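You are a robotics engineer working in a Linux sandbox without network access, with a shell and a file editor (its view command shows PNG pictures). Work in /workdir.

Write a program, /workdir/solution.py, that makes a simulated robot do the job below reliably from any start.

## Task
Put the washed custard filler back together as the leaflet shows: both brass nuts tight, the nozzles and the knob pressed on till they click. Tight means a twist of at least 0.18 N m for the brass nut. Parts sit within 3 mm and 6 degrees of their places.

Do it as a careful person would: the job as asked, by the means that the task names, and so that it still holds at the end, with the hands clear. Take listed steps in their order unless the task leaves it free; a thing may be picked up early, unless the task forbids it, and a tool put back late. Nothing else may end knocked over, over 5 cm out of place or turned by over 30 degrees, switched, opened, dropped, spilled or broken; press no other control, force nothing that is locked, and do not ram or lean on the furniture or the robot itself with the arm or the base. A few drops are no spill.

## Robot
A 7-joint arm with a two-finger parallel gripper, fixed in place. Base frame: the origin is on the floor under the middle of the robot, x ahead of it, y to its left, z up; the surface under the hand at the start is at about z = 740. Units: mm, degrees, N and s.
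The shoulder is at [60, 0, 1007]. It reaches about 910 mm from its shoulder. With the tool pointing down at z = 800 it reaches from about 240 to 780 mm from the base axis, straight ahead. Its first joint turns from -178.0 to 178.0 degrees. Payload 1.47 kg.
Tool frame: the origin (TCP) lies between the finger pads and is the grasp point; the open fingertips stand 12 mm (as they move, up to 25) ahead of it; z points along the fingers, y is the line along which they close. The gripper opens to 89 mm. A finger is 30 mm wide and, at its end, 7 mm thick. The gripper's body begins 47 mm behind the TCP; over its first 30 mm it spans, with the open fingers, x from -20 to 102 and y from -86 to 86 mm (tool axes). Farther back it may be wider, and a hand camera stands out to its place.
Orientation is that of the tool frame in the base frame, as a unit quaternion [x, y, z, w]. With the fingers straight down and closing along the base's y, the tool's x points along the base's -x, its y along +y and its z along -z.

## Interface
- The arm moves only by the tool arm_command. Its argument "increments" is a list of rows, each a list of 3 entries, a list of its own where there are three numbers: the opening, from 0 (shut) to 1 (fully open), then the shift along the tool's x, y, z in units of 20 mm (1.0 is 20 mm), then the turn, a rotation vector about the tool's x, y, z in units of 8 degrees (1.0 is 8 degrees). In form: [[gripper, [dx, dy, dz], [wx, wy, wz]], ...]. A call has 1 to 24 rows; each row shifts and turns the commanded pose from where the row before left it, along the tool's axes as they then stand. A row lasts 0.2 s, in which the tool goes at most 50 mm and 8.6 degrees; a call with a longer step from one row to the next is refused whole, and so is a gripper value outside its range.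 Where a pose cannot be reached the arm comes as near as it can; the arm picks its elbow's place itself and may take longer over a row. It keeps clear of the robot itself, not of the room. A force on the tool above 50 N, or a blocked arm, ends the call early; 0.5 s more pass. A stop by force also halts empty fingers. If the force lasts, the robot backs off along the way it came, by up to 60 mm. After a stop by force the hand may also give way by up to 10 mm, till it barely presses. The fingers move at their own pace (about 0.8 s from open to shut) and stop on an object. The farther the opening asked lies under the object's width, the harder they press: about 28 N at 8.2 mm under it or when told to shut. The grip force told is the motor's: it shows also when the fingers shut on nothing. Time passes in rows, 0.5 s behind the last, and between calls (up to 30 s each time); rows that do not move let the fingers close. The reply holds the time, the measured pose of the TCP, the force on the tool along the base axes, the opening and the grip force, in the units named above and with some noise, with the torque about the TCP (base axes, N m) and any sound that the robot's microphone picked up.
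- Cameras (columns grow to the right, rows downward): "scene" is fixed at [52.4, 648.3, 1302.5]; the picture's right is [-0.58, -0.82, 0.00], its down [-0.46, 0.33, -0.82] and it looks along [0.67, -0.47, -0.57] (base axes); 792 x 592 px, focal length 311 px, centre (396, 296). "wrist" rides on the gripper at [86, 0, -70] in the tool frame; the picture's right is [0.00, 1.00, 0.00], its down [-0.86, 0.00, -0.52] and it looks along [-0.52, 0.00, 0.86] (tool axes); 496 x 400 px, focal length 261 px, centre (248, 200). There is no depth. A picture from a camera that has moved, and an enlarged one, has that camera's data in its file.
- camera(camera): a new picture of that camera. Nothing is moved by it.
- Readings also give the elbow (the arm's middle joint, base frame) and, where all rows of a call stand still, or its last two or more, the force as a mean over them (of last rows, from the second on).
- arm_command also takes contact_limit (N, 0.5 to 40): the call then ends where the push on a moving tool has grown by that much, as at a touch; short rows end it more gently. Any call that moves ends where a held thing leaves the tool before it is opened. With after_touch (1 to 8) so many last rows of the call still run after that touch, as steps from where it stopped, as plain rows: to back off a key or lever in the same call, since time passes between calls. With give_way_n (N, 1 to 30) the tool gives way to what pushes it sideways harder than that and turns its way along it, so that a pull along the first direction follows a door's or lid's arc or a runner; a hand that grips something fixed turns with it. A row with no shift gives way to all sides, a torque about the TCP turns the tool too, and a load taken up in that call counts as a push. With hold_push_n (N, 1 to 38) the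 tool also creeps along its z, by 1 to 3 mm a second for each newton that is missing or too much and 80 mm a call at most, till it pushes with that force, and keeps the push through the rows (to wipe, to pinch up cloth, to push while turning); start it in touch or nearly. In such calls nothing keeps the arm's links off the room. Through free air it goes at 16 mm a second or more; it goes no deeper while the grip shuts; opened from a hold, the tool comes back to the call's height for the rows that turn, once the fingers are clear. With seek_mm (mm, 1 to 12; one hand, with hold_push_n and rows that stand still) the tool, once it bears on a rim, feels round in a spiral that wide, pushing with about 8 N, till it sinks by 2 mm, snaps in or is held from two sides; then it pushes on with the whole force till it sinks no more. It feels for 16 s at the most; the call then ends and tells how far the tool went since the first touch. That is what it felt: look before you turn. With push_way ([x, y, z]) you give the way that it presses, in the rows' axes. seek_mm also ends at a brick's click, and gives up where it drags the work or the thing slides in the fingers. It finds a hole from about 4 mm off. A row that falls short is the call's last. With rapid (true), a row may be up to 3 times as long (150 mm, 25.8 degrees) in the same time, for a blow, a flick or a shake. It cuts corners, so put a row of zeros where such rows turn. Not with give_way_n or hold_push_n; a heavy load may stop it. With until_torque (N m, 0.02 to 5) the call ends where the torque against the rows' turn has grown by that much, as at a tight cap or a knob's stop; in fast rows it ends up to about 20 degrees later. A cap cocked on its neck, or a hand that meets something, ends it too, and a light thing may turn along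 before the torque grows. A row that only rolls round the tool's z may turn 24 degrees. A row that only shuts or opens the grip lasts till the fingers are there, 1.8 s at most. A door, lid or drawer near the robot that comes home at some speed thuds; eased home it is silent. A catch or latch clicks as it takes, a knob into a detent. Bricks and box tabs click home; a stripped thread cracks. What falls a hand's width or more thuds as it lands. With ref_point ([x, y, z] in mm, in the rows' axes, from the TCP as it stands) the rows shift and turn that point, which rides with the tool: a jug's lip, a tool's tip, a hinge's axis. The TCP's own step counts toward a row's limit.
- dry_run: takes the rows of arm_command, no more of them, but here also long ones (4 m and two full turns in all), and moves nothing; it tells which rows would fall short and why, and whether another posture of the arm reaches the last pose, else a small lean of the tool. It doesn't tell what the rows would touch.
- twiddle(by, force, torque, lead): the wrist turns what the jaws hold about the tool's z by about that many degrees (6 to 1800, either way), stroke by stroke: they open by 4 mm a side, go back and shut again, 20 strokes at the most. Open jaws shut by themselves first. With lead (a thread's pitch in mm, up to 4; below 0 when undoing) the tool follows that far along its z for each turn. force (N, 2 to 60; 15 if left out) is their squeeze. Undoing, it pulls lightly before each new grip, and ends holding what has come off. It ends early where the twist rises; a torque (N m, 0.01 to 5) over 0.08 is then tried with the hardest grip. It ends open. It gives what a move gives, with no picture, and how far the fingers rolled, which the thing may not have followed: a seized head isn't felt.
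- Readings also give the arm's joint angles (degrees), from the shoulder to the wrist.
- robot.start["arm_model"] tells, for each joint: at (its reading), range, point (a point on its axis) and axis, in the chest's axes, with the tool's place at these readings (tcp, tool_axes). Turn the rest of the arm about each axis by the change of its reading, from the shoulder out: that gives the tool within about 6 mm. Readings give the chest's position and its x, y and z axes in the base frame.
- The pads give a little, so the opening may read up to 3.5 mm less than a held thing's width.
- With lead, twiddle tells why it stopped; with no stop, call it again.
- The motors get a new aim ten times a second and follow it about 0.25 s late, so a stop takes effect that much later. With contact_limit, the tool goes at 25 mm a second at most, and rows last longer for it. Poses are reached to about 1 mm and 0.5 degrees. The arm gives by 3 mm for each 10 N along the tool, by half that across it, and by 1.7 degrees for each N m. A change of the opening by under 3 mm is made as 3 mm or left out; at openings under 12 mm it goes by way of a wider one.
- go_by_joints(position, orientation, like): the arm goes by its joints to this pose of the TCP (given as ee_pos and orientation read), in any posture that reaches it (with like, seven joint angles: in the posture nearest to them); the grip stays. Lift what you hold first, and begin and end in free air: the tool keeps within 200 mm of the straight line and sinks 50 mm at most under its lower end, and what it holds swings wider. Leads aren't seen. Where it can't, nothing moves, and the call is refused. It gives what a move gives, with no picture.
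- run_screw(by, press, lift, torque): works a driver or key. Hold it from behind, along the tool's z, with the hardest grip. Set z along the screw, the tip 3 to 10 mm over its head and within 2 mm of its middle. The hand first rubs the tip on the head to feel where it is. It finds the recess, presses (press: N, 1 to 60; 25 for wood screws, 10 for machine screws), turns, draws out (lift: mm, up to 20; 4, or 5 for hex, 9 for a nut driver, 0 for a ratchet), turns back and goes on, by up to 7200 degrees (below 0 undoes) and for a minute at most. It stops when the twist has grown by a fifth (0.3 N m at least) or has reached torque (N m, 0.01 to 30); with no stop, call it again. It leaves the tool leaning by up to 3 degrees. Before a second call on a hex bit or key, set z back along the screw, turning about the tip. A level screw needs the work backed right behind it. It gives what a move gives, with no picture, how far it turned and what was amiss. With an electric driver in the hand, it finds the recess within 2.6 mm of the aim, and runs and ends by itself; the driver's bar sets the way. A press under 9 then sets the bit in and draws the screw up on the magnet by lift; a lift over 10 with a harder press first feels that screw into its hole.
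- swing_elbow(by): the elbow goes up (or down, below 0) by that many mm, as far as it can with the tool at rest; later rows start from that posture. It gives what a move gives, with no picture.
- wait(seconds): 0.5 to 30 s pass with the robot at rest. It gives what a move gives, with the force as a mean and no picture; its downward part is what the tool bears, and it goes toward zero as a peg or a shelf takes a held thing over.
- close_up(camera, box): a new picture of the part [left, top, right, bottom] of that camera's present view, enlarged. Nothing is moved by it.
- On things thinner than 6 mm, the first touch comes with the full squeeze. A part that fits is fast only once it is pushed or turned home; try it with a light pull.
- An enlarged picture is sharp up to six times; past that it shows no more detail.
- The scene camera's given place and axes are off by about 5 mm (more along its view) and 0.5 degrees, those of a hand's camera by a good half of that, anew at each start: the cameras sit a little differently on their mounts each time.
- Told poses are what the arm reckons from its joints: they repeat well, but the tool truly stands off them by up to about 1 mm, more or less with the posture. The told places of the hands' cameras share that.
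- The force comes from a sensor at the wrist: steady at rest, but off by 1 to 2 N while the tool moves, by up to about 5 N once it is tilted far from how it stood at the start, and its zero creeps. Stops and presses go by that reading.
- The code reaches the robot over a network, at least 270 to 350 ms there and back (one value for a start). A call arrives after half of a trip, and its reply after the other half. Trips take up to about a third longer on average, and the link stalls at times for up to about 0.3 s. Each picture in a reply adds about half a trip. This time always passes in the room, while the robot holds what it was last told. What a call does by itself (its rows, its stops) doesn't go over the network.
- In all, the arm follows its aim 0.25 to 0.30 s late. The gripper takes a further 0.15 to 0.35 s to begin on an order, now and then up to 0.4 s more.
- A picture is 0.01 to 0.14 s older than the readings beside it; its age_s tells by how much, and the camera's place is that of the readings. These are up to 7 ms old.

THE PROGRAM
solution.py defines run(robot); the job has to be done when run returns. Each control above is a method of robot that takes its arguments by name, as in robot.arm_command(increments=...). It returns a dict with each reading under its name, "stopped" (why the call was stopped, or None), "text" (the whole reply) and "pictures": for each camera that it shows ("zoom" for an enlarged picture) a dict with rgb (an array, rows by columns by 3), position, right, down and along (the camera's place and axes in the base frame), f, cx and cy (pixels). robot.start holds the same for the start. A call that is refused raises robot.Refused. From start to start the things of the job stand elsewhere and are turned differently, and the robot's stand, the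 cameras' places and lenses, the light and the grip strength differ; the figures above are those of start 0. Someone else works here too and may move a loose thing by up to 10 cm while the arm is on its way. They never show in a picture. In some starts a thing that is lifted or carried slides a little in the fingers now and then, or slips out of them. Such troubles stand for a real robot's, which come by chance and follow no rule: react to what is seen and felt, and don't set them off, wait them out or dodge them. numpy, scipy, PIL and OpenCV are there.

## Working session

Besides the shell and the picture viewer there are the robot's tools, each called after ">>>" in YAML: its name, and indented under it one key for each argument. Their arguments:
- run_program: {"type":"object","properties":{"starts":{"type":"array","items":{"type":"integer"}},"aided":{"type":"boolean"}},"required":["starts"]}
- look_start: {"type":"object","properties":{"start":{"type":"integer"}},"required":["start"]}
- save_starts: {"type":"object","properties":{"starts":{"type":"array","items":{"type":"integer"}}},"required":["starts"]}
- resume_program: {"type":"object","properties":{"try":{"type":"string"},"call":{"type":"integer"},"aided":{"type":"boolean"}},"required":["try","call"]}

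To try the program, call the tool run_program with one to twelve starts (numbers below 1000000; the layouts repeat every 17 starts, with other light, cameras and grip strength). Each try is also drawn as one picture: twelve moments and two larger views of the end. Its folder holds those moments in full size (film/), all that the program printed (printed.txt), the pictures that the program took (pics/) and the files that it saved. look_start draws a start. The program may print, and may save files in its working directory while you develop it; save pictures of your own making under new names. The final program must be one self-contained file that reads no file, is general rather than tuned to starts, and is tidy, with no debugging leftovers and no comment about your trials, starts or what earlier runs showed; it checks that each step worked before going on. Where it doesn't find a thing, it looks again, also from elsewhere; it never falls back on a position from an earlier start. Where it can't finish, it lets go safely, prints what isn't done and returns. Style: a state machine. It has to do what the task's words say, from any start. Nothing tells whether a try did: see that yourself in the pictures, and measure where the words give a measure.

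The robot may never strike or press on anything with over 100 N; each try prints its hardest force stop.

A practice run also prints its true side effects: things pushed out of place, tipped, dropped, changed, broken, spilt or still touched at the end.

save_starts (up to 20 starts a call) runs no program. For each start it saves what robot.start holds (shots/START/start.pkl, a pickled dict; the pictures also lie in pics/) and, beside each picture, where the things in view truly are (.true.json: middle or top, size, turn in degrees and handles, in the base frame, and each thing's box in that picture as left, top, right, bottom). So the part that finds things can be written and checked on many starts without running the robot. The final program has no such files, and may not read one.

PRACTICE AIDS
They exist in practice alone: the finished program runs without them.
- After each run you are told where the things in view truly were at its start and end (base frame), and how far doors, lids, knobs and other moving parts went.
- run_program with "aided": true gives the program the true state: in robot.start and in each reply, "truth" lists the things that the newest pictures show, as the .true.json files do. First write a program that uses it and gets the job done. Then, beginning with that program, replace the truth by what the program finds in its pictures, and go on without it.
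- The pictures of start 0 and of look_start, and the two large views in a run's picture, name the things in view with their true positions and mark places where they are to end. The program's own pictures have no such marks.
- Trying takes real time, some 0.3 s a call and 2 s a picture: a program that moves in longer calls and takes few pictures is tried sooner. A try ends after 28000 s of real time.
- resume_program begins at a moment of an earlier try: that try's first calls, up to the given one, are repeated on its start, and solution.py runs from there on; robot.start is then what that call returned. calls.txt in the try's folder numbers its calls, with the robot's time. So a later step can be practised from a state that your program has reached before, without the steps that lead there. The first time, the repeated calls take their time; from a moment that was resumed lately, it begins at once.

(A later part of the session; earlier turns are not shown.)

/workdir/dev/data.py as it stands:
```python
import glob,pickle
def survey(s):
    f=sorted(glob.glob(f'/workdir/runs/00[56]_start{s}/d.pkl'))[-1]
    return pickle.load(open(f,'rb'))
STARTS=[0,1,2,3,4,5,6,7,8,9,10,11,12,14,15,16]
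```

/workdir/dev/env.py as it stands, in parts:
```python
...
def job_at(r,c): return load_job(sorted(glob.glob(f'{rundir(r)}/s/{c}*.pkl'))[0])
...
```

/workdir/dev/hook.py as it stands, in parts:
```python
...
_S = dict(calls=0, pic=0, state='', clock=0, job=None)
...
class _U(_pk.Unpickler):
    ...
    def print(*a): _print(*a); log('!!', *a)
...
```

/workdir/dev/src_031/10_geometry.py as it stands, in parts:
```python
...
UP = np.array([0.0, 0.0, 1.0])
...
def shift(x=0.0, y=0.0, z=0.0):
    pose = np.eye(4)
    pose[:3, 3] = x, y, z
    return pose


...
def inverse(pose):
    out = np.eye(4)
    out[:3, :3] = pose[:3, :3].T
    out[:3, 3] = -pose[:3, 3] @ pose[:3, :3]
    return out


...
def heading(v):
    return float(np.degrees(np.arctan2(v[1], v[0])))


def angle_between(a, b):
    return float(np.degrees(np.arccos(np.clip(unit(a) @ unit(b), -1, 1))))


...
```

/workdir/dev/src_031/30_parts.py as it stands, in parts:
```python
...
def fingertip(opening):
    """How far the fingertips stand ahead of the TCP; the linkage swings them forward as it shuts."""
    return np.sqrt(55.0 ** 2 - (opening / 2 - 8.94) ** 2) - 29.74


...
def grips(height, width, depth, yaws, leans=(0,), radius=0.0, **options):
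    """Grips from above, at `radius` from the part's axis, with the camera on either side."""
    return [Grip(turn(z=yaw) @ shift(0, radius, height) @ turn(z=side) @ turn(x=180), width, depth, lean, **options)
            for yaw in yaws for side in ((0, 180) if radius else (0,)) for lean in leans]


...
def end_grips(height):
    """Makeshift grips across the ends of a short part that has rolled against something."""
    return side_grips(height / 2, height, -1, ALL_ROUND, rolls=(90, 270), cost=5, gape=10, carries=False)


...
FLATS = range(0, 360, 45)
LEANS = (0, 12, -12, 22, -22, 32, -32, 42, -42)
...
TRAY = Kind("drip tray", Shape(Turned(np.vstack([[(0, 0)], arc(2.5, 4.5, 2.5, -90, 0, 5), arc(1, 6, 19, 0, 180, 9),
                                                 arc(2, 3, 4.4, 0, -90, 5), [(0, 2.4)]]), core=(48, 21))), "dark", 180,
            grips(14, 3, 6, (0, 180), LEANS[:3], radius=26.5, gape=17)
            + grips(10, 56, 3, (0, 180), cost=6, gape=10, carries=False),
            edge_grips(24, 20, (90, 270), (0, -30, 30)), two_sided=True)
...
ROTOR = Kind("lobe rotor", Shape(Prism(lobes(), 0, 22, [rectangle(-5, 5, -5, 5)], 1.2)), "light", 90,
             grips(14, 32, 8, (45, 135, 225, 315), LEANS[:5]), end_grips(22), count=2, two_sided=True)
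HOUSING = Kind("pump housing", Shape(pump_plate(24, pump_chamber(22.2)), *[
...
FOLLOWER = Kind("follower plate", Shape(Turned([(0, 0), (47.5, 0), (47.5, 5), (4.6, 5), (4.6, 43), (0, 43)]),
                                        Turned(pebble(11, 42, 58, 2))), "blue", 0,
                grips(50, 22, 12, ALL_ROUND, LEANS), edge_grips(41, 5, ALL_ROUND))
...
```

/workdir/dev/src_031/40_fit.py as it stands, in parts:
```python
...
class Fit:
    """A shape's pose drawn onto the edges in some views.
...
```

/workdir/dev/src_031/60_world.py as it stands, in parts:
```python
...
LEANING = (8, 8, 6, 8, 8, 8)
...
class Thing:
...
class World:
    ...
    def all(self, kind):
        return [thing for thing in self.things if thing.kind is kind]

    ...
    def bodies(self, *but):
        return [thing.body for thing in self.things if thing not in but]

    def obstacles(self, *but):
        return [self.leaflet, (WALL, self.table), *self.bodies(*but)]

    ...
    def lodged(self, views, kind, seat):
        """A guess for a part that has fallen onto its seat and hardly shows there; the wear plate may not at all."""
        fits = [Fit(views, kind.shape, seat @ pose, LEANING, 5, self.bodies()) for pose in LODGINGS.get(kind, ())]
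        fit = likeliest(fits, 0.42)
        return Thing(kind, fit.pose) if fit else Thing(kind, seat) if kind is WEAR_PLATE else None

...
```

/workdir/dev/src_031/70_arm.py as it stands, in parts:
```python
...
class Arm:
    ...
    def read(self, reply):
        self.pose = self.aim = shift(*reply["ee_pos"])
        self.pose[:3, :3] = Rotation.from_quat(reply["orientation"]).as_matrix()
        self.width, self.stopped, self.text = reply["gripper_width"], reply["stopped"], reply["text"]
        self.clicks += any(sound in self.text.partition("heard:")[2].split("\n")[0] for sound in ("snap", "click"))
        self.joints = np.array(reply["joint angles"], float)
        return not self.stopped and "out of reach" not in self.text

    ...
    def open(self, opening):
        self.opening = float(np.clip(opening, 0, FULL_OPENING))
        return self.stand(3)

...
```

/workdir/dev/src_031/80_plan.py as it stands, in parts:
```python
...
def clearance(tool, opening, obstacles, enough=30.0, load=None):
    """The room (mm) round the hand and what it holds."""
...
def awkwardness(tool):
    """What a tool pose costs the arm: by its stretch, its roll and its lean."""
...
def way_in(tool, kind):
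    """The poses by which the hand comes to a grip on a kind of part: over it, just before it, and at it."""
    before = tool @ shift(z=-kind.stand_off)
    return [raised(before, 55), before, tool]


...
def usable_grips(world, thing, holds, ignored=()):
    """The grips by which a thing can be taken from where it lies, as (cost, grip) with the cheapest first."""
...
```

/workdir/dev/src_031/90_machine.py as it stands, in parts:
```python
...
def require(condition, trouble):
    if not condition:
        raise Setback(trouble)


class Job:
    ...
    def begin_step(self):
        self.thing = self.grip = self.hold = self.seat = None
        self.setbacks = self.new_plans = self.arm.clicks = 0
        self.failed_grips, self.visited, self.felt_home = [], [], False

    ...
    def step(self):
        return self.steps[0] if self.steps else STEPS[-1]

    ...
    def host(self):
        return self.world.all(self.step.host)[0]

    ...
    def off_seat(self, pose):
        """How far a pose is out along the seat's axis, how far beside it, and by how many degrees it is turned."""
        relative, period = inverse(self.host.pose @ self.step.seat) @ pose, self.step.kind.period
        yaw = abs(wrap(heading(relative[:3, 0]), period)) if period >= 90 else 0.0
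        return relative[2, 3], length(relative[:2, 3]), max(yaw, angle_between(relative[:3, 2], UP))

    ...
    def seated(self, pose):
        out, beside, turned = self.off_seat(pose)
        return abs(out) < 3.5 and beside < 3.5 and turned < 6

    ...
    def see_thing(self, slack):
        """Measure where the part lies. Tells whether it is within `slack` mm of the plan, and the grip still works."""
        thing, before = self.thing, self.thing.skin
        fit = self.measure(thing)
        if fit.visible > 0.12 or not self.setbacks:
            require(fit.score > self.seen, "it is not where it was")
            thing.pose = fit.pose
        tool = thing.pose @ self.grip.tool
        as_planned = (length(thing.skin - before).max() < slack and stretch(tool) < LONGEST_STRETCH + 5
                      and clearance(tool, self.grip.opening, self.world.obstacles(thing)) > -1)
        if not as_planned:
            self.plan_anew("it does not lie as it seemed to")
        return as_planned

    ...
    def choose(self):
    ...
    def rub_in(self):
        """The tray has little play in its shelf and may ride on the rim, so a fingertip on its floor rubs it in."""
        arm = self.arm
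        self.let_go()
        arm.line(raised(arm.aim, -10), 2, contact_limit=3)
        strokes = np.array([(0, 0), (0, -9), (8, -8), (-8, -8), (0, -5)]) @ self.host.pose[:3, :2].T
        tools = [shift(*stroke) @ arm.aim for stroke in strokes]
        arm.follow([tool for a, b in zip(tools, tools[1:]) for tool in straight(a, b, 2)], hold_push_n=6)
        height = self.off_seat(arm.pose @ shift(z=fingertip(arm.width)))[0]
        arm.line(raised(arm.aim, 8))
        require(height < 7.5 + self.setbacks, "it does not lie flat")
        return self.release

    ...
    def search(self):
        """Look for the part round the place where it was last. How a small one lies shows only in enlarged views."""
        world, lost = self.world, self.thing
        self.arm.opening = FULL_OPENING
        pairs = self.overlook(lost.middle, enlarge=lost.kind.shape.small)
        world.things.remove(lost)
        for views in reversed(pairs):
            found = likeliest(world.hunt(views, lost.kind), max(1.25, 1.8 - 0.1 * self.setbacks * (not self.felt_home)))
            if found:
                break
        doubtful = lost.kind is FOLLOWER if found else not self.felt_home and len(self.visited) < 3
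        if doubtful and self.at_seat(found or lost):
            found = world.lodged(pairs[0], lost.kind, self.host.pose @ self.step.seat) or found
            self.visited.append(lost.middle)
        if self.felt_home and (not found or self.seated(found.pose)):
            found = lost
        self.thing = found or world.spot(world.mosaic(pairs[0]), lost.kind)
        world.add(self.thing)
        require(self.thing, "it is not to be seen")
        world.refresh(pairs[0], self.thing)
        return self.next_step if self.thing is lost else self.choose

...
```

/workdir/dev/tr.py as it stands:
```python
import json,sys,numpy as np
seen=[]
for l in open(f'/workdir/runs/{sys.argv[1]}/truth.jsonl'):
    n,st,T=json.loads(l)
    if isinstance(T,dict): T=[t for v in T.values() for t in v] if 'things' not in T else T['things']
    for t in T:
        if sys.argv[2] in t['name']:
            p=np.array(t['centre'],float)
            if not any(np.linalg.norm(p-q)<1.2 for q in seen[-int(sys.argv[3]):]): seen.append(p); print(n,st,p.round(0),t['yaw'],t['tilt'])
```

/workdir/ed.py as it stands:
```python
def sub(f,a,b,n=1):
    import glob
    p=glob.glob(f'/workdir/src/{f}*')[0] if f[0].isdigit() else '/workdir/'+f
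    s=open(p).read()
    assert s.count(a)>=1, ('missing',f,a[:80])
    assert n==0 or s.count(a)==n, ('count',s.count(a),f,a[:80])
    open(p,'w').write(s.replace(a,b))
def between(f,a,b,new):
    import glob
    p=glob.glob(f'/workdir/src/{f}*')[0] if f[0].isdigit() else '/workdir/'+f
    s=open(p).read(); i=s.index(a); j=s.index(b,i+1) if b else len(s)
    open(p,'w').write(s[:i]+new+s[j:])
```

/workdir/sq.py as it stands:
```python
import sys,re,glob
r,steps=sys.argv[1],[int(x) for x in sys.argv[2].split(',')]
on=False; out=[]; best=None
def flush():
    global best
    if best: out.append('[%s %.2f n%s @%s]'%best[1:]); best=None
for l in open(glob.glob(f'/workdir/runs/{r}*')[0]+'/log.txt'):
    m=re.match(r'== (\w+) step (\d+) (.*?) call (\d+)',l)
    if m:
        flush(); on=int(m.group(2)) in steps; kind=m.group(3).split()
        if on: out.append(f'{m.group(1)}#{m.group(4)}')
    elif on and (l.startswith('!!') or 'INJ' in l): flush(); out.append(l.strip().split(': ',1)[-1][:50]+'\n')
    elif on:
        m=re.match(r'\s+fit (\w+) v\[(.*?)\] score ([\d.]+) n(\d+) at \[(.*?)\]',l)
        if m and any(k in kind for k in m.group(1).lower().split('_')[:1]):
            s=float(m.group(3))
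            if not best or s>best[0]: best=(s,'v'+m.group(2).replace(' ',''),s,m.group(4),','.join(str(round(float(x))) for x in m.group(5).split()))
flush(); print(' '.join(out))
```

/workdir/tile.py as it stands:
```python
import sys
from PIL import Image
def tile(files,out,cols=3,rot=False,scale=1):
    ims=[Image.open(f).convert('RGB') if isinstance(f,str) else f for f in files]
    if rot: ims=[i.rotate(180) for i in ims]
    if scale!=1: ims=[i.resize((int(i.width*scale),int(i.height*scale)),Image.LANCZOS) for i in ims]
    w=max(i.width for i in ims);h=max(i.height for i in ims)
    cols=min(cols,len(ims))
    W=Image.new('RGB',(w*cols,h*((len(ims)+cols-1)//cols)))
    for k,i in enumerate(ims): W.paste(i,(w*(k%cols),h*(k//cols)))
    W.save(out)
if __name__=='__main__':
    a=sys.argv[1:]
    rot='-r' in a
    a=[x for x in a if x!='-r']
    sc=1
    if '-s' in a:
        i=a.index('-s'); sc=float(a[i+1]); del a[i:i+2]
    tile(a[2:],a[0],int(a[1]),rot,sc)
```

```bash
cd /workdir && sed -n 95,257p src/80_plan.py; python3 sq.py 033_start155 3,4 2>&1 | cut -c1-260 | head -30; cat build.py | head -50
```

```text
def plan_transfer(world, thing, picks, goals):
    """The cheapest of the picks that serves to bring a thing to one of the goals, as (cost, grip, goal)."""
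    best = NO_PLAN
    for cost, grip in picks:
        if cost < best[0]:
            more, _, goal = plan_put(world, thing, grip, goals, best[0] - cost)
            best = cheapest([best, (cost + more, grip, goal)])
    return best


def plan_direct(world, thing, picks, goals):
    return plan_transfer(world, thing, [(cost, grip) for cost, grip in picks if grip.carries], goals)


def plan_detour(world, thing, picks, goals=(), blocked=()):
    """A transfer to a place on the table.

    From there the thing can go on to one of the `goals`, or the hand gets at one of the `blocked` things."""
    kind, lying, plans = thing.kind, thing.pose, []
    level = kind.levelled(lying)
    for place in world.vacancies(thing):
        for yaw in range(0, 360, 30):
            thing.pose = shift(*place) @ turn(z=yaw) @ level
            if gap(thing.body, world.obstacles(thing) + world.supports) > 12:
                cost, grip, rest = plan_transfer(world, thing, picks, [thing.pose])
                if goals and cost < cheapest(plans)[0]:
                    handy = [hold for hold in kind.grips if stretch(thing.pose @ hold.tool) < LONGEST_STRETCH - 25]
                    cost += plan_direct(world, thing, usable_grips(world, thing, handy), goals)[0]
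                if blocked and cost < cheapest(plans)[0]:
                    cost += min(cheapest(usable_grips(world, other, other.kind.grips))[0] for other in blocked)
                plans.append((cost + length(rotvec(thing.pose @ inverse(lying))) / 300, grip, rest))
        thing.pose = lying
        if cheapest(plans)[0] < np.inf:
            return cheapest(plans)
    return NO_PLAN


def plan_righting(world, thing, picks):
    """A transfer that turns a tumbled thing as near to upright as the hand can, and ends just above the table."""
    kind, shape, options = thing.kind, thing.kind.shape, []
    tools = [turn(*lean) @ turn(x=180) for lean in lattice(60, 10)]
    ups = np.array([tool[2, :3] for tool in tools])
    hand_depths = functools.cache(lambda opening: np.array([lowest(tool, opening) for tool in tools]))
    for cost, grip in picks:
        tilts = np.degrees(np.arccos(np.clip(ups @ grip.hold[:3, :3] @ kind.ups.T, -1, 1).max(axis=1)))
        falls = np.maximum((ups @ carry(grip.hold, shape.skin).T).min(axis=1) - hand_depths(grip.opening) + 4, 0)
        costs = cost + (tilts / 20) ** 2 + falls / 3
        best = costs.argmin()
        options.append((costs[best], grip, shift(z=falls[best]) @ grounded(shape, tools[best] @ grip.hold)))
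    places, obstacles = world.vacancies(thing), world.obstacles(thing) + world.supports
    for cost, grip, pose in sorted(options, key=lambda option: option[0])[:12]:
        for place in places:
            rests = [shift(*place) @ turn(z=yaw) @ pose for yaw in range(0, 360, 30)]
            rests = [rest for rest in rests if gap((shape, rest), obstacles) > 20]
            rest = plan_put(world, thing, grip.shut(grip.hold), rests)[2]
            if rest is not None:
                return cost, grip, rest
    return NO_PLAN


def plan_clearing(world, thing, untried):
    """A transfer that takes a neighbour out of the fingers' way, and that neighbour."""
    others = world.neighbours(thing)
    for count, other in enumerate(others[:3], 1):
        if usable_grips(world, thing, untried(thing.kind.grips), others[:count]):
            picks = usable_grips(world, other, untried(other.kind.grips))
            return *plan_detour(world, other, picks, blocked=[thing]), other
    return *NO_PLAN, thing


def plan_drag(world, thing):
    """A stroke in which the shut fingertips slide a hemmed-in thing to a roomier place, as (cost, touch, where to)."""
    shape, skin, obstacles = thing.kind.shape, thing.skin, world.obstacles(thing) + world.supports
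    cramped, border, strokes = gap(thing.body, obstacles, 45), min(50, world.inset(thing.middle) - 3), []
    for way in with_z(arc(1, steps=24), 0):
        for distance in range(10, 161, 10):
            rest = shift(*distance * way) @ thing.pose
            room = gap((shape, rest), obstacles, 45)
            if room < min(cramped, 2) - 2 or world.inset(thing.middle + distance * way) < border:
                break
            strokes += [(distance / 8 - room, rest)] * bool(room > cramped + 4)
    frames = [inverse(thing.pose) @ shift(*top) @ turn(z=yaw) @ turn(x=180)
              for top in spaced(skin[skin[:, 2] > skin[:, 2].max() - 2], 7) for yaw in range(0, 360, 20)]
    touches = [Grip(frame @ shift(14 * np.sign(lean)), 0, 0, lean, cost=length(frame[:3, 3] - shape.middle) / 10,
                    gape=0, carries=False) for frame in frames for lean in (0, 25, -25)]
    picks = usable_grips(world, thing, touches)
    for _, rest in sorted(strokes, key=lambda stroke: stroke[0])[:40]:
        for cost, touch in picks[:40]:
            tools = straight(thing.pose @ touch.tool, rest @ touch.tool, 12) + way_in(rest @ touch.tool, thing.kind)
            if awkwardness(tools[-1]) + tightness(tools, 0, obstacles) < np.inf:
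                return cost, touch, rest
    return NO_PLAN


def plan_pick(world, thing, goals, failed):
    """Plans as (cost, grip, where to, what is taken), from the plainest on.

    They take a thing straight to a goal or by a detour, make room for the fingers, right it, or slide it free."""
    def untried(holds):
        return [grip for grip in holds if grip not in failed]

    picks = usable_grips(world, thing, untried(thing.kind.grips))
    yield *plan_direct(world, thing, picks, goals), thing
    yield (*plan_detour(world, thing, picks, goals), thing) if picks else plan_clearing(world, thing, untried)
    for cost, grip in usable_grips(world, thing, untried(thing.kind.pinches)):
        if clearance(thing.pose @ grip.tool, grip.opening - 3, [thing.body]) > 0:
            picks.append((cost, grip))
    yield *plan_righting(world, thing, picks), thing
    yield *plan_drag(world, thing), thing


def plan_route(arm, goal, obstacles, load=None):
    """Poses that take the hand up, round the robot's axis and down to a goal. A load is carried as low as it can be."""
    start, end = to_polar(arm.aim), to_polar(goal)
    start[5] = wrap(start[5] + arm.joints[6]) - arm.joints[6]
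    stages = [start, np.append(start[:3] + 0.3 * (end - start)[:3], end[3:]), end] if load else [start, end]
    opening = max(arm.width, arm.opening)
    ends = [(tool, clearance(tool, opening, obstacles, 28, load)) for tool in (arm.pose, goal)]
    floor = min(TABLE + 25, *[lowest(tool, opening, load) for tool, _ in ends]) - 3

    def lack(tool, wanted):
        wanted = min(wanted, *[room - 3 + 0.25 * length((tool - at)[:3, 3]) for at, room in ends])
        return max(wanted - clearance(tool, opening, obstacles, wanted, load), floor - lowest(tool, opening, load))

    def leg(a, b):
        moves = np.abs(a - b).max() > 0.1
        return subdivide(lambda share: within_reach(from_polar(a + share * (b - a)))) if moves else []

    def sunk(tool):
        while tool[2, 3] > min(start[2], end[2]) + 6 and lack(shift(z=-10) @ tool, 15) < 1:
            tool = shift(z=-10) @ tool
        return tool[2, 3]

    def under_way(tool):
        return all(rows_needed(shift(z=(at - tool)[2, 3]) @ tool, at) > 0.4 for at, _ in ends)

    routes = []
    for rise, radius in ((0, 900), (25, 900), (50, 900), (90, 900), (40, 480), (140, 900), (130, 480), (260, 420)):
        vias = [np.array([p[0], min(p[1], radius), max(start[2], end[2]) + rise, *p[3:]]) for p in stages]
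        route = [tool for a, b in zip([start, *vias], [*vias, end]) for tool in leg(a, b)]
        routes.append((max([0] + [lack(tool, 25) for tool in route]) + len(routes), route))
        if cheapest(routes)[0] < len(routes):
            break
    route = cheapest(routes)[1]
    across = list(filter(under_way, route))
    if not load or not across:
        return route
    heights = np.array([start[2], *map(sunk, across), end[2]])
    heights = np.minimum(np.maximum.accumulate(heights), np.maximum.accumulate(heights[::-1])[::-1])
    low = stairs([shift(z=height - tool[2, 3]) @ tool for height, tool in zip(heights, [arm.aim, *across, goal])])
    return low if all(lack(tool, 8) < 2 for tool in low) else route


def stairs(tools):
    """Poses that join the given ones, climbing before going on and going on before coming down."""
    poses = []
    for a, b in zip(tools, tools[1:]):
        climb = b[2, 3] - a[2, 3]
        corners = [shift(z=climb - 10) @ a] if climb > 15 else [shift(z=-climb - 10) @ b] if climb < -15 else []
        for near, far in zip([a, *corners], [*corners, b]):
            poses += straight(near, far, 47)
    return poses

choose#184 approach#184 [v187 0.76 n274 @407,166,750] pick#188 [v189 0.81 n255 @406,166,750] lift#191 [v193 0.75 n146 @406,167,790] carry#193 align#195 [v196 0.79 n146 @549,-12,874] insert#198 release#199 verify#201 [v202 0.92 n216 @550,-13,836] next_step#202 
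 injected route drop
 recover#216 search#219 [v223,227 0.55 n602 @481,-55,766] choose#227 there is no way to grip it
 recover#227 search#230 [v234,238 0.69 n581 @482,-56,765] choose#238 there is no way to grip it
 recover#238 search#241 [v245,249 0.74 n570 @482,-56,765] choose#249 there is no way to grip it
 recover#249 search#252 [v256,260 0.54 n540 @482,-57,765] choose#260 there is no way to grip it
 recover#260 search#263 [v267,271 0.69 n551 @482,-56,766] choose#271 there is no way to grip it
 recover#271 search#274 [v278,282 0.66 n553 @482,-56,766] choose#282 there is no way to grip it
 recover#282 search#285 [v289,293 0.72 n551 @483,-56,765] choose#293 there is no way to grip it
 recover#293 search#296 [v300,304 0.62 n545 @482,-56,765] choose#304 there is no way to grip it
 recover#304 search#307 [v311,315 0.67 n538 @483,-56,765] choose#315 there is no way to grip it
 recover#315 search#318 [v322,326 0.61 n532 @483,-56,765] choose#326 there is no way to grip it
 give_up#326 lobe rotor, pump housing, pump gasket, pump cover,

import glob,sys
head='''"""Puts the custard filler back together, in the order of its leaflet.

The hand's camera maps the table, and solid models of the parts are fitted to the edges in its pictures. The state
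machine `Job` (at the end of the file) then picks each part, measures how it is held, seats it by feel and checks it.
"""
'''
src=head+'\n\n\n'.join(open(f).read().strip('\n') for f in sorted(glob.glob('/workdir/src/*.py')))+'\n'
args=dict(a.split('=',1) for a in sys.argv[1:] if '=' in a)
if 'final' not in sys.argv:
    D={'live':True}
    if 'until' in args: D['until']=int(args['until'])
    if 'resume' in args:
        r,c=args['resume'].split(':'); D['resume']=sorted(glob.glob(f'/workdir/runs/{r}*/s/{c}*.pkl'))[0]; print(D['resume'])
    if 'noscrew' in sys.argv: D['noscrew']=True
    if 'code' in args: D['code']=open(args['code']).read()
    src+=f'\n\nDEV = {D!r}\n'+open('/workdir/dev/hook.py').read()
open('/workdir/solution.py','w').write(src)
compile(src,'solution.py','exec')
```

```bash
cd /workdir && export OMP_NUM_THREADS=1; cat > /tmp/e.py <<'EOF'
from ed import *
sub('30','''grips(14, 32, 8, (45, 135, 225, 315), LEANS[:5]), end_grips(22), count=2, two_sided=True)''',
'''grips(14, 32, 8, FLATS[1::2], LEANS[:5]),
             end_grips(22) + grips(20, 32, 2, FLATS[1::2], cost=7, gape=10, carries=False), count=2, two_sided=True)''')
sub('60','''        """A guess for a part that has fallen onto its seat and hardly shows there; the wear plate may not at all."""
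''','''        """A guess for a part that has fallen onto its seat and hardly shows there; the wear plate may not at all."""
        if kind is TRAY:
            return Thing(kind, seat) if Fit(views, kind.shape, seat, LEANING, 5, self.bodies()).score > 0.68 else None
''')
sub('90','''doubtful = lost.kind is FOLLOWER if found''','''doubtful = lost.kind in (TRAY, FOLLOWER) if found''')
sub('90','''        thing, before = self.thing, self.thing.skin
''','''        thing, before = self.thing, self.thing.skin
        if thing.kind is self.step.kind is TRAY and self.seated(thing.pose):
            return True
''')
sub('90','''self.setbacks = self.new_plans = self.arm.clicks = 0''','''self.setbacks = self.new_plans = self.rubs = self.arm.clicks = 0''')
sub('90','''        require(height < 7.5 + self.setbacks, "it does not lie flat")''','''        self.rubs += 1
        require(height < 7 + 0.5 * self.rubs, "it does not lie flat")''')
EOF
PYTHONPATH=. python3 /tmp/e.py; cat > /tmp/t6.py <<'EOF'
__name__='x'; exec(open('/workdir/dev/env.py').read()); _S['state']='sweep'
for c in (227,238,249,260,271):
    job=job_at('033_start155',f'{c}_choose'); t=time.time()
    try: print(c,job.choose().__name__,job.grip.width,job.grip.cost,job.grip.carries,(job.host.pose@job.seat)[:3,3],round(time.time()-t))
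    except Setback as e: print(c,e)
job=job_at('033_start150','145_release'); arm=job.arm
print(job.off_seat(arm.pose@shift(z=fingertip(arm.width))), arm.pose[:3,3])
EOF
timeout 500 python3 /tmp/t6.py; grep -E "#14[2-6] " runs/033_start150/log.txt | cut -c1-200; grep -A5 "== rub_in" runs/029_start89/log.txt | cut -c1-200;  grep -n "^== " runs/033_start150/log.txt | grep "step 1 "; sed -n 70,140p dev/hook.py
```

```text
227 there is no way to grip it
238 there is no way to grip it
249 there is no way to grip it
260 there is no way to grip it
271 there is no way to grip it
(np.float64(14.376684178803657), np.float64(33.40102825778708), 165.70632585202512) [387.7  63.7 789.3]
   #142 t298.4 arm_command[3]  p[392.8, 64.8, 790.8] F[0.12, -0.5, 0.22] T[0.08, -0.04, 0.01] w19.9 g0.2 J7 46,-2,-29,152,-26,35,-49,105,9,1301 :: 
   #143 t300.4 arm_command[5] {'contact_limit': 3} p[393.3, 64.9, 783.9] F[-0.3, -0.4, 0.5] T[0.08, -0.03, 0.01] w19.9 g0.1 J7 45,0,-29,152,-25,34,-49,110,14,1300 :: stopped in row 5: the force on the
   #144 t305.9 arm_command[23] {'hold_push_n': 6} p[388.9, 64.8, 783.7] F[-0.7, 1.2, 4.2] T[0.14, -0.03, 0.03] w19.9 g0.0 J7 45,-1,-29,153,-26,33,-48,107,11,1301 :: 
   #145 t307.0 arm_command[1]  p[387.7, 63.7, 789.3] F[0.0, -0.4, -0.1] T[0.06, 0.01, -0.01] w19.9 g0.1 J7 45,-2,-28,153,-26,35,-48,103,7,1302 :: 
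   #146 t308.5 arm_command[3]  p[387.9, 63.8, 789.2] F[-0.01, -0.38, -0.02] T[0.07, 0.01, 0.0] w19.9 g0.1 J7 45,-2,-28,153,-26,35,-48,103,7,1302 :: 
== rub_in step 1 drip tray call 159 t309.8 real 516 cpu 65 hold-vs-nominal [-0.7  -0.1  -0.37] [-0.31  0.82 -0.41] to-seat [ 0.84 -2.38  1.16] [ 0.56  0.02 -0.18]
   #160 t311.9 arm_command[3]  p[395.5, 274.8, 787.0] F[-0.21, -0.14, -0.26] T[-0.01, -0.04, -0.01] w20.0 g0.0 J7 59,12,-16,137,-15,32,101,130,88,1283 :: 
   #161 t313.9 arm_command[6] {'contact_limit': 3} p[395.7, 275.0, 782.9] F[-0.3, -0.3, 0.4] T[0.02, 0.01, -0.01] w20.0 g0.1 J7 59,13,-16,137,-15,31,101,132,91,1281 :: stopped in row 5: the force on t
   #162 t319.4 arm_command[23] {'hold_push_n': 6} p[392.1, 273.3, 782.3] F[-1.9, 1.9, 4.4] T[0.1, 0.07, 0.0] w20.0 g0.0 J7 59,12,-16,138,-15,30,101,130,88,1283 :: 
   #163 t320.5 arm_command[1]  p[392.6, 271.2, 787.3] F[0.0, -0.5, -0.3] T[0.06, 0.01, -0.02] w20.0 g0.0 J7 58,11,-16,138,-15,31,101,128,84,1284 :: 
== release step 1 drip tray call 163 t320.5 real 531 cpu 65 
92:== choose step 1 drip tray call 75 t158.2 real 425 cpu 78 
93:== approach step 1 drip tray call 75 t158.2 real 425 cpu 79 
99:== pick step 1 drip tray call 79 t164.7 real 433 cpu 79 
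105:== lift step 1 drip tray call 82 t169.6 real 439 cpu 79 hold-vs-nominal [0.38 0.   0.47] [0. 0. 0.] to-seat [-247.99   32.42   -9.77] [  0.24   0.91 -91.89]
109:== carry step 1 drip tray call 84 t171.3 real 445 cpu 79 hold-vs-nominal [-0.22 -0.3   0.47] [0.42 0.33 0.32] to-seat [-247.41   32.72   30.01] [  0.72   0.38 -92.22]
111:== align step 1 drip tray call 86 t178.2 real 458 cpu 80 hold-vs-nominal [-0.22 -0.3   0.47] [0.42 0.33 0.32] to-seat [ 0.75 -0.54 24.47] [-0.23 -0.12 -0.25]
117:== insert step 1 drip tray call 89 t181.0 real 464 cpu 81 hold-vs-nominal [-0.29 -0.39  0.66] [0.94 0.01 0.56] to-seat [-0.37 -0.59 10.66] [-0.32  0.13 -0.02]
123:== recover step 1 drip tray call 92 t186.6 real 473 cpu 81 hold-vs-nominal [-0.29 -0.39  0.66] [0.94 0.01 0.56] to-seat [ 2.13 -0.49 15.23] [ 0.17 -0.18 -0.01]
127:== search step 1 drip tray call 95 t191.7 real 481 cpu 81 
176:== choose step 1 drip tray call 101 t199.0 real 502 cpu 89 
177:== approach step 1 drip tray call 101 t199.0 real 502 cpu 89 
183:== pick step 1 drip tray call 105 t214.4 real 521 cpu 90 
190:== recover step 1 drip tray call 108 t219.4 real 529 cpu 90 
194:== search step 1 drip tray call 111 t224.2 real 537 cpu 90 
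243:== choose step 1 drip tray call 117 t231.3 real 559 cpu 98 
244:== approach step 1 drip tray call 117 t231.3 real 569 cpu 108 
250:== pick step 1 drip tray call 121 t255.3 real 598 cpu 108 
254:== choose step 1 drip tray call 122 t255.3 real 599 cpu 108 
255:== approach step 1 drip tray call 122 t255.3 real 600 cpu 108 
261:== pick step 1 drip tray call 126 t261.2 real 608 cpu 108 
267:== lift step 1 drip tray call 129 t266.0 real 617 cpu 109 hold-vs-nominal [-0.69  0.    0.3 ] [0. 0. 0.] to-seat [-12.87  -0.76   5.1 ] [ 1.3  -0.32 -0.12]
280:== carry step 1 drip tray call 132 t267.8 real 626 cpu 109 hold-vs-nominal [ 2.07 -0.97  0.44] [ 0.32 -0.16  0.44] to-seat [-15.3   -3.55  43.9 ] [ 0.7  -0.48 -0.51]
282:== align step 1 drip tray call 134 t271.8 real 633 cpu 109 hold-vs-nominal [ 2.07 -0.97  0.44] [ 0.32 -0.16  0.44] to-seat [-0.18  0.02 24.63] [-0.    0.14  0.16]
288:== insert step 1 drip tray call 137 t274.6 real 640 cpu 110 hold-vs-nominal [ 1.21 -1.56  2.84] [0.33 0.61 0.31] to-seat [-0.63 -0.22 10.28] [0.06 0.07 0.35]
293:== rub_in step 1 drip tray call 141 t296.4 real 702 cpu 110 hold-vs-nominal [ 1.21 -1.56  2.84] [0.33 0.61 0.31] to-seat [-0.79 -2.76  2.76] [ 1.13 -1.44  0.78]
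298:== release step 1 drip tray call 145 t307.0 real 720 cpu 110 
301:== verify step 1 drip tray call 147 t310.2 real 725 cpu 110 
304:== next_step step 1 drip tray call 148 t310.2 real 726 cpu 110 
        return _GLOBAL[k]
    def find_class(s, m, n):
        return globals()[n] if n in ('Job', 'Arm', 'World', 'Thing', 'Grip', 'View', 'Step') else super().find_class(m, n)
def _save(job, name):
    import types
    m = types.ModuleType('solmod'); _sys.modules['solmod'] = m
    for c in (Job, Arm, World, Thing, Grip, View, Step): c.__module__ = 'solmod'; setattr(m, c.__name__, c)
    _os.makedirs('s', exist_ok=True)
    _P(open(f"s/{_S['calls']}_{name}.pkl", 'wb')).dump(job)
    _pk.dump(_FITS, open('fits.pkl', 'wb'))
def load_job(path, robot=None):
    u = _U(open(path, 'rb')); u.robot = robot
    return u.load()
def run(robot):
    Arm.look = _look2; Fit.__init__ = _fit2
    global print
    _print = globals().get('print', _bi.print)
    def print(*a): _print(*a); log('!!', *a)
    robot = _Spy(robot); t0 = _time.time()
    if DEV.get('resume'):
        job = load_job(DEV['resume'], robot); base = _os.path.basename(DEV['resume'])[:-4].split('_', 1)
        _S['calls'] = int(base[0]); state = getattr(job, base[1])
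        if 'ee_pos' in robot.start: job.arm.read(robot.start)
    else:
        job = Job(robot); state = job.sweep
    if DEV.get('noscrew'):
        def screw(self):
            self.let_go(); self.withdraw(); return self.next_step
        Job.screw = screw
    if DEV.get('code'):
        env = dict(globals(), job=job, arm=job.arm, robot=robot, state=state); exec(DEV['code'], env); state = env['state']
    try:
        while state:
            _S['state'] = name = state.__name__
            _save(job, name)
            done = len(STEPS) - len(job.steps)
            if name == 'choose' and done >= DEV.get('until', 99): break
            extra = ''
            if job.hold is not None and job.steps:
                try: extra = f"hold-vs-nominal {pstr(job.hold @ job.grip.tool)} to-seat {pstr(inverse(job.host.pose @ job.seat) @ job.arm.pose @ job.hold)}"
                except Exception: pass
            log(f"== {name} step {done} {job.steps[0].kind.name if job.steps else ''} call {_S['calls']} t{_S['clock']} real {_time.time() - t0:.0f} cpu {_time.process_time():.0f} {extra}")
            state = job.advance(state) if hasattr(job, 'advance') else state()
            if name == 'take_stock':
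                for t in job.world.things: log('   ', t.kind.name, round(t.score, 2), t.middle, round(heading(t.pose[:3, 0])), round(angle_between(t.pose[:3, 2], UP)))
                log('    correction', pstr(job.arm.correction))
    except Exception:
        log(_tb.format_exc()); print(_tb.format_exc()[-600:])
    _save(job, 'end')
    print('left', len(job.steps), 't', _S['clock'], 'real', round(_time.time() - t0), 'cpu', round(_time.process_time()))
```

```bash
cd /workdir && export OMP_NUM_THREADS=1; sed -n 1,95p src/80_plan.py; cat > /tmp/t6.py <<'EOF'
__name__='x'; exec(open('/workdir/dev/env.py').read()); _S['state']='sweep'
for c in (238,249,271):
    job=job_at('033_start155',f'{c}_choose'); W=job.world; th=job.thing
    print(c,(inverse(job.host.pose)@th.pose)[:3,3],angle_between(th.pose[:3,2],UP),heading((inverse(job.host.pose)@th.pose)[:3,0]))
    for g in ROTOR.makeshifts[-4:]:
        tool=th.pose@g.tool
        print('  ',[round(clearance(t,g.opening,W.obstacles(th)),1) for t in way_in(tool,ROTOR)],round(awkwardness(tool),1),round(clearance(tool,g.opening-3,[th.body]),1))
    P=usable_grips(W,th,ROTOR.pinches); print('  usable',len(P),[(round(c,1),g.width) for c,g in P[:6]])
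EOF
timeout 500 python3 /tmp/t6.py
```

```text
# ---------------------------------------------------------------- planning

NO_PLAN = np.inf, None, None


def lowest(tool, opening, load=None):
    """The height of the lowest point of the hand and what it holds. The hand's body is given 6 mm more room."""
    bodies = fingers(tool, opening) + knuckles(tool, opening) + ([(load[0], tool @ load[1])] if load else [])
    return min(bottom(PALM, tool) - 6, *[carry(pose, shape.skin)[:, 2].min() for shape, pose in bodies])


def clearance(tool, opening, obstacles, enough=30.0, load=None):
    """The room (mm) round the hand and what it holds."""
    depth = lowest(tool, opening, load) - TABLE
    room = enough if depth > 0 else min(depth, enough)
    for body in ((PALM, tool), (WRIST, shift(*wrist(tool)))):
        room = gap(body, obstacles, room + 6) - 6
    for body in fingers(tool, opening) + knuckles(tool, opening) + ([(load[0], tool @ load[1])] if load else []):
        room = gap(body, obstacles, room)
    return room


def awkwardness(tool):
    """What a tool pose costs the arm: by its stretch, its roll and its lean."""
    _, radius, _, lean_x, lean_y, roll = to_polar(tool)
    reach = stretch(tool)
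    if not SHORTEST_STRETCH < reach < LONGEST_STRETCH or radius < 200 or np.hypot(lean_x, lean_y) > 65:
        return np.inf
    return (max(0, reach - 605, 210 - reach) / 10 + (roll / 130) ** 2 + max(0, abs(roll) - 150) / 20
            + abs(lean_x) / 60 + max(0, lean_y) / 40)


def tightness(tools, opening, obstacles, least=0.8):
    """What the nearness of other things costs on a way in."""
    room = 10.0
    for tool in tools:
        room = clearance(tool, opening, obstacles, room)
        if room < least:
            return np.inf
    return 6 / max(room, 0.5) - 0.6


def raised(tool, height):
    return within_reach(shift(z=height) @ tool)


def in_the_clear(tool, opening, obstacles, load=None):
    """The pose raised until there is ample room round the hand."""
    while tool[2, 3] < TABLE + 400 and clearance(tool, opening, obstacles, 50, load) < 50:
        tool = raised(tool, 20)
    return tool


def elbow_room(arm, obstacles, load=None):
    """A pose near by at which the upper arm stands upright, so that the arm can change its posture freely."""
    bearing, _, height, *attitude = to_polar(arm.pose)
    polar = [bearing, 500, height + 60, *attitude] if load else [bearing, 500, TABLE + 350, 0, 0, 0]
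    return in_the_clear(within_reach(from_polar(polar)), arm.width, obstacles, load)


def way_in(tool, kind):
    """The poses by which the hand comes to a grip on a kind of part: over it, just before it, and at it."""
    before = tool @ shift(z=-kind.stand_off)
    return [raised(before, 55), before, tool]


def cheapest(plans):
    return min(plans, key=lambda plan: plan[0], default=NO_PLAN)


def plan_put(world, thing, grip, goals, limit=np.inf):
    """The cheapest of the goals at which a thing in this grip can be let go, as (cost, grip, goal)."""
    for cost, goal in sorted(((awkwardness(goal @ grip.tool), goal) for goal in goals), key=lambda put: put[0]):
        if cost >= limit:
            break
        tool = goal @ grip.tool
        tools = [raised(tool, 2), raised(goal @ shift(z=30) @ grip.tool, 5), *way_in(tool, thing.kind)[:2]]
        squeeze = tightness(tools, grip.opening, world.obstacles(thing), grip.least_room)
        if squeeze < np.inf:
            return cost + squeeze / 4, grip, goal
    return NO_PLAN


def usable_grips(world, thing, holds, ignored=()):
    """The grips by which a thing can be taken from where it lies, as (cost, grip) with the cheapest first."""
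    picks, obstacles = [], world.obstacles(thing, *ignored)
    for grip in holds:
        tool = thing.pose @ grip.tool
        cost = grip.cost + awkwardness(tool)
        if cost < np.inf:
            picks.append((cost + tightness(way_in(tool, thing.kind)[::-1], grip.opening, obstacles), grip))
    return sorted((pick for pick in picks if pick[0] < np.inf), key=lambda pick: pick[0])


def plan_transfer(world, thing, picks, goals):
238 [ 26.09 -68.13  15.1 ] 0.9450176164624919 174.63997877844162
   [np.float64(24.3), np.float64(-3.0), np.float64(-6.2)] 1.1 3.5
   [np.float64(27.2), np.float64(-2.0), np.float64(-3.4)] 1.1 3.5
   [np.float64(24.3), np.float64(-3.0), np.float64(-6.2)] 0.1 3.5
   [np.float64(27.2), np.float64(-2.0), np.float64(-4.5)] 0.2 3.5
  usable 0 []
249 [ 30.11 -69.04  15.9 ] 10.746279785922672 174.87591828647842
   [np.float64(21.0), np.float64(-4.0), np.float64(-8.1)] 1.3 3.5
   [np.float64(27.7), np.float64(-3.0), np.float64(-4.0)] 1.3 3.5
   [np.float64(21.0), np.float64(-4.0), np.float64(-9.2)] 0.3 3.5
   [np.float64(27.7), np.float64(-15.0), np.float64(-14.8)] 0.4 3.5
  usable 0 []
271 [ 26.14 -68.13  15.4 ] 0.5965431410801394 84.68908956390352
   [np.float64(27.7), np.float64(-1.8), np.float64(-4.8)] 0.2 3.5
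   [np.float64(24.6), np.float64(-3.0), np.float64(-5.5)] 1.1 3.5
   [np.float64(27.7), np.float64(-1.8), np.float64(-3.0)] 1.1 3.5
   [np.float64(24.6), np.float64(-3.0), np.float64(-5.5)] 0.1 3.5
  usable 0 []
```

```bash
cd /workdir && export OMP_NUM_THREADS=1; cat > /tmp/e.py <<'EOF'
from ed import *
sub('30','''             end_grips(22) + grips(20, 32, 2, FLATS[1::2], cost=7, gape=10, carries=False), count=2, two_sided=True)''',
'''             end_grips(22) + grips(16, 41, 4, FLATS[::2], LEANS, cost=7, gape=10, carries=False),
             count=2, two_sided=True)''')
EOF
PYTHONPATH=. python3 /tmp/e.py; cat > /tmp/t6.py <<'EOF'
__name__='x'; exec(open('/workdir/dev/env.py').read()); _S['state']='sweep'
for c in (227,238,249,260,271):
    job=job_at('033_start155',f'{c}_choose'); t=time.time()
    try: print(c,job.choose().__name__,job.grip.width,job.grip.cost,job.grip.carries,(job.host.pose@job.seat)[:3,3],round(time.time()-t))
    except Setback as e: print(c,e)
EOF
timeout 500 python3 /tmp/t6.py; python3 dev/tr.py 033_start155 "lobe rotor" 1 | tail -8
```

```text
227 there is no way to grip it
238 there is no way to grip it
249 approach 41 7.6 False [421.55  90.62 740.02] 3
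260 approach 41 7.6 False [421.55  90.62 740.02] 3
271 there is no way to grip it
616 release [482. -56. 766.] 175.0 180
616 release [550. -13. 837.] -90.0 0
617 release [482. -56. 766.] 175.0 180
617 release [550. -13. 837.] -90.0 0
618 verify [482. -56. 766.] 175.0 180
618 verify [550. -13. 837.] -90.0 0
619 finish [482. -56. 766.] 175.0 180
619 finish [550. -13. 837.] -90.0 0
```

```bash
cd /workdir && export OMP_NUM_THREADS=1; cat > /tmp/t7.py <<'EOF'
__name__='x'; exec(open('/workdir/dev/env.py').read()); _S['state']='sweep'
for c in (227,238,249,260,271,282,293):
    job=job_at('033_start155',f'{c}_choose'); W=job.world; th=job.thing
    print(c,(inverse(job.host.pose)@th.pose)[:3,3],round(angle_between(th.pose[:3,2],UP)),round(heading((inverse(job.host.pose)@th.pose)[:3,0])))
    for h,w,d,y in ((16,41,4,FLATS[::2]),(19,41,3,FLATS[::2]),(19,32,3,FLATS[1::2])):
        G=grips(h,w,d,y,LEANS,cost=7,gape=10,carries=False); P=usable_grips(W,th,G)
        Q=[p for p in P if clearance(th.pose@p[1].tool,p[1].opening-3,[th.body])>0]
        print('   ',h,w,d,len(P),len(Q),[round(c,1) for c,g in Q[:3]])
EOF
timeout 500 python3 /tmp/t7.py
```

```text
227 [ 23.12 -71.65  16.41] 12 85
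    16 41 4 0 0 []
    19 41 3 6 6 [np.float64(12.9), np.float64(13.1), np.float64(14.7)]
    19 32 3 4 4 [np.float64(10.2), np.float64(11.2), np.float64(13.2)]
238 [ 26.09 -68.13  15.1 ] 1 175
    16 41 4 0 0 []
    19 41 3 8 8 [np.float64(10.1), np.float64(10.7), np.float64(12.8)]
    19 32 3 8 8 [np.float64(12.5), np.float64(13.5), np.float64(13.9)]
249 [ 30.11 -69.04  15.9 ] 11 175
    16 41 4 9 9 [np.float64(8.7), np.float64(9.3), np.float64(9.8)]
    19 41 3 9 9 [np.float64(8.4), np.float64(8.9), np.float64(9.3)]
    19 32 3 10 10 [np.float64(9.7), np.float64(10.5), np.float64(10.6)]
260 [ 31.26 -68.76  16.36] 14 175
    16 41 4 8 8 [np.float64(8.6), np.float64(8.9), np.float64(9.4)]
    19 41 3 9 9 [np.float64(8.6), np.float64(8.9), np.float64(9.4)]
    19 32 3 8 8 [np.float64(10.5), np.float64(11.0), np.float64(11.2)]
271 [ 26.14 -68.13  15.4 ] 1 85
    16 41 4 0 0 []
    19 41 3 8 8 [np.float64(10.3), np.float64(10.7), np.float64(12.4)]
    19 32 3 14 14 [np.float64(12.1), np.float64(12.5), np.float64(12.7)]
282 [ 26.48 -68.12  15.44] 0 175
    16 41 4 0 0 []
    19 41 3 8 8 [np.float64(10.2), np.float64(11.0), np.float64(12.6)]
    19 32 3 14 14 [np.float64(11.9), np.float64(12.5), np.float64(12.7)]
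293 [ 26.1  -67.93  15.36] 0 85
    16 41 4 0 0 []
    19 41 3 8 8 [np.float64(10.1), np.float64(11.0), np.float64(12.9)]
    19 32 3 14 14 [np.float64(11.9), np.float64(12.7), np.float64(12.7)]
```

```bash
cd /workdir && export OMP_NUM_THREADS=1; cat > /tmp/e.py <<'EOF'
from ed import *
sub('30','''grips(16, 41, 4, FLATS[::2], LEANS,''','''grips(19, 32, 3, FLATS[1::2], LEANS,''')
EOF
PYTHONPATH=. python3 /tmp/e.py; python3 build.py until=5 resume=033_start155:227_choose
```

```text
/workdir/runs/033_start155/s/227_choose.pkl
```

>>> resume_program:
  try: "033_start155"
  call: 227
  aided: true

```text
start 155: the program ran to its end; ended at 598 s after 50 calls; force stops 0; side effects: none; picture: runs/034_start155/film.png
truly, at the start (base frame, mm): custard filler base middle [546.0, -30.0, 809.0], turned -90.0 degrees; wear plate middle [405.0, 330.0, 756.0], turned -94.0 degrees; pump gasket middle [495.0, 323.0, 755.0], turned -94.0 degrees; pump cover middle [594.0, 356.0, 765.0], turned -77.0 degrees; pump housing middle [607.0, 150.0, 752.0], turned -79.0 degrees; lobe rotor middle [426.0, 105.0, 751.0], turned 170.0 degrees; lobe rotor middle [407.0, 165.0, 751.0], turned -92.0 degrees; hopper middle [775.0, -198.0, 800.0], turned -77.0 degrees; follower plate middle [654.0, -391.0, 769.0], turned 58.0 degrees; hopper lid middle [462.0, -424.0, 757.0], turned 92.0 degrees; drip tray middle [469.0, -311.0, 750.0], turned 8.0 degrees; brass nut middle [409.0, -1.0, 747.0], turned -67.0 degrees; filling nozzle middle [444.0, -154.0, 747.0], turned -86.0 degrees; brass nut middle [488.0, 194.0, 747.0], turned -22.0 degrees; filling nozzle middle [463.0, -223.0, 747.0], turned -73.0 degrees; dose knob middle [396.0, -53.0, 749.0], turned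 83.0 degrees
truly, at the end (base frame, mm): custard filler base middle [546.0, -30.0, 809.0], turned -90.0 degrees; wear plate middle [551.0, -30.0, 823.0], turned 90.0 degrees; pump gasket middle [495.0, 323.0, 755.0], turned -94.0 degrees; pump cover middle [594.0, 356.0, 765.0], turned -77.0 degrees; pump housing middle [607.0, 150.0, 752.0], turned -79.0 degrees; lobe rotor middle [550.0, -47.0, 837.0], turned 46.0 degrees; lobe rotor middle [550.0, -13.0, 837.0], turned -90.0 degrees; hopper middle [775.0, -198.0, 800.0], turned -77.0 degrees; follower plate middle [654.0, -391.0, 769.0], turned 58.0 degrees; hopper lid middle [462.0, -424.0, 757.0], turned 92.0 degrees; drip tray middle [479.0, -29.0, 761.0], turned -90.0 degrees; brass nut middle [409.0, -1.0, 747.0], turned -67.0 degrees; filling nozzle middle [444.0, -154.0, 747.0], turned -86.0 degrees; brass nut middle [488.0, 194.0, 747.0], turned -22.0 degrees; filling nozzle middle [463.0, -223.0, 747.0], turned -73.0 degrees; dose knob middle [618.0, -85.0, 830.0], turned 24.0 degrees
lobe rotor, pick: the fingers missed it
left 10 t 597.5 real 155 cpu 25
```

```bash
cd /workdir && python3 sq.py 034_start155 4 | cut -c1-400; python3 build.py until=2 resume=033_start150:95_search
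```

```text
choose#227 approach#227 [v230 0.80 n234 @482,-55,765] pick#231 [v232 0.82 n232 @482,-56,765] the fingers missed it
 recover#234 search#237 [v241,245 0.73 n548 @483,-63,765] choose#245 approach#245 [v248 0.83 n288 @482,-62,765] pick#249 [v250 0.82 n282 @482,-62,765] lift#252 [v254 0.86 n213 @484,-60,771] carry#254 set_down#254 choose#259 approach#259 [v262 0.87 n273 @422,91,750] pick#263 [v264 0.77 n254 @422,91,750] lift#266 [v268 0.73 n146 @422,91,790] carry#268 align#270 [v271 0.74 n146 @549,-46,873] insert#2

/workdir/runs/033_start150/s/95_search.pkl
```

>>> resume_program:
  try: "033_start150"
  call: 95
  aided: true

```text
start 150: the program ran to its end; ended at 231 s after 18 calls; force stops 0; side effects: none; picture: runs/035_start150/film.png
truly, at the start (base frame, mm): custard filler base middle [489.0, 54.0, 809.0], turned -93.0 degrees; wear plate middle [401.0, 455.0, 756.0], turned -85.0 degrees; pump gasket middle [491.0, 462.0, 755.0], turned -85.0 degrees; pump cover middle [560.0, 541.0, 761.0], turned 124.0 degrees; pump housing middle [534.0, 262.0, 752.0], turned -90.0 degrees; lobe rotor middle [425.0, 324.0, 751.0], turned -163.0 degrees; lobe rotor middle [435.0, 244.0, 751.0], turned 132.0 degrees; hopper middle [670.0, 7.0, 805.0], turned -94.0 degrees; follower plate middle [606.0, -203.0, 769.0], turned -64.0 degrees; hopper lid middle [422.0, -320.0, 757.0], turned 48.0 degrees; drip tray middle [375.0, -188.0, 750.0], turned -5.0 degrees; brass nut middle [343.0, 319.0, 747.0], turned 88.0 degrees; filling nozzle middle [381.0, -65.0, 747.0], turned -90.0 degrees; brass nut middle [606.0, 230.0, 747.0], turned -83.0 degrees; filling nozzle middle [485.0, -208.0, 747.0], turned -90.0 degrees; dose knob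 middle [346.0, 76.0, 749.0], turned -64.0 degrees
truly, at the end (base frame, mm): custard filler base middle [489.0, 54.0, 809.0], turned -93.0 degrees; wear plate middle [401.0, 455.0, 756.0], turned -85.0 degrees; pump gasket middle [491.0, 462.0, 755.0], turned -85.0 degrees; pump cover middle [560.0, 541.0, 761.0], turned 124.0 degrees; pump housing middle [534.0, 262.0, 752.0], turned -90.0 degrees; lobe rotor middle [425.0, 324.0, 751.0], turned -163.0 degrees; lobe rotor middle [435.0, 244.0, 751.0], turned 132.0 degrees; hopper middle [670.0, 7.0, 805.0], turned -94.0 degrees; follower plate middle [606.0, -203.0, 769.0], turned -64.0 degrees; hopper lid middle [422.0, -320.0, 757.0], turned 48.0 degrees; drip tray middle [422.0, 56.0, 761.0], turned 87.0 degrees; brass nut middle [343.0, 319.0, 747.0], turned 88.0 degrees; filling nozzle middle [381.0, -65.0, 747.0], turned -90.0 degrees; brass nut middle [606.0, 230.0, 747.0], turned -83.0 degrees; filling nozzle middle [485.0, -208.0, 747.0], turned -90.0 degrees; dose knob middle [558.0, -5.0, 830.0], turned -118.0 degrees
Traceback (most recent call last):
  File "solution.py", line 2275, in run
    state = job.advance(state) if hasattr(job, 'advance') else state()
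            ~~~~~~~~~~~^^^^^^^
  File "solution.py", line 1661, in advance
    return state()
  File "solution.py", line 2025, in rub_in
    self.rubs += 1
    ^^^^^^^^^
AttributeError: 'Job' object has no attribute 'rubs'

left 14 t 230.4 real 77 cpu 10
```

```bash
cd /workdir && python3 sq.py 035_start150 1 | cut -c1-400; python3 build.py until=2 resume=033_start148:95_search
```

```text
search#95 [v98,101 0.74 n371 @422,59,760] choose#101 approach#101 pick#104 align#106 [v107 0.83 n112 @421,59,760] insert#109 rub_in#109 !! Traceback (most recent call last):
 !! left 14 t 230.4 real 77 cpu 10

/workdir/runs/033_start148/s/95_search.pkl
```

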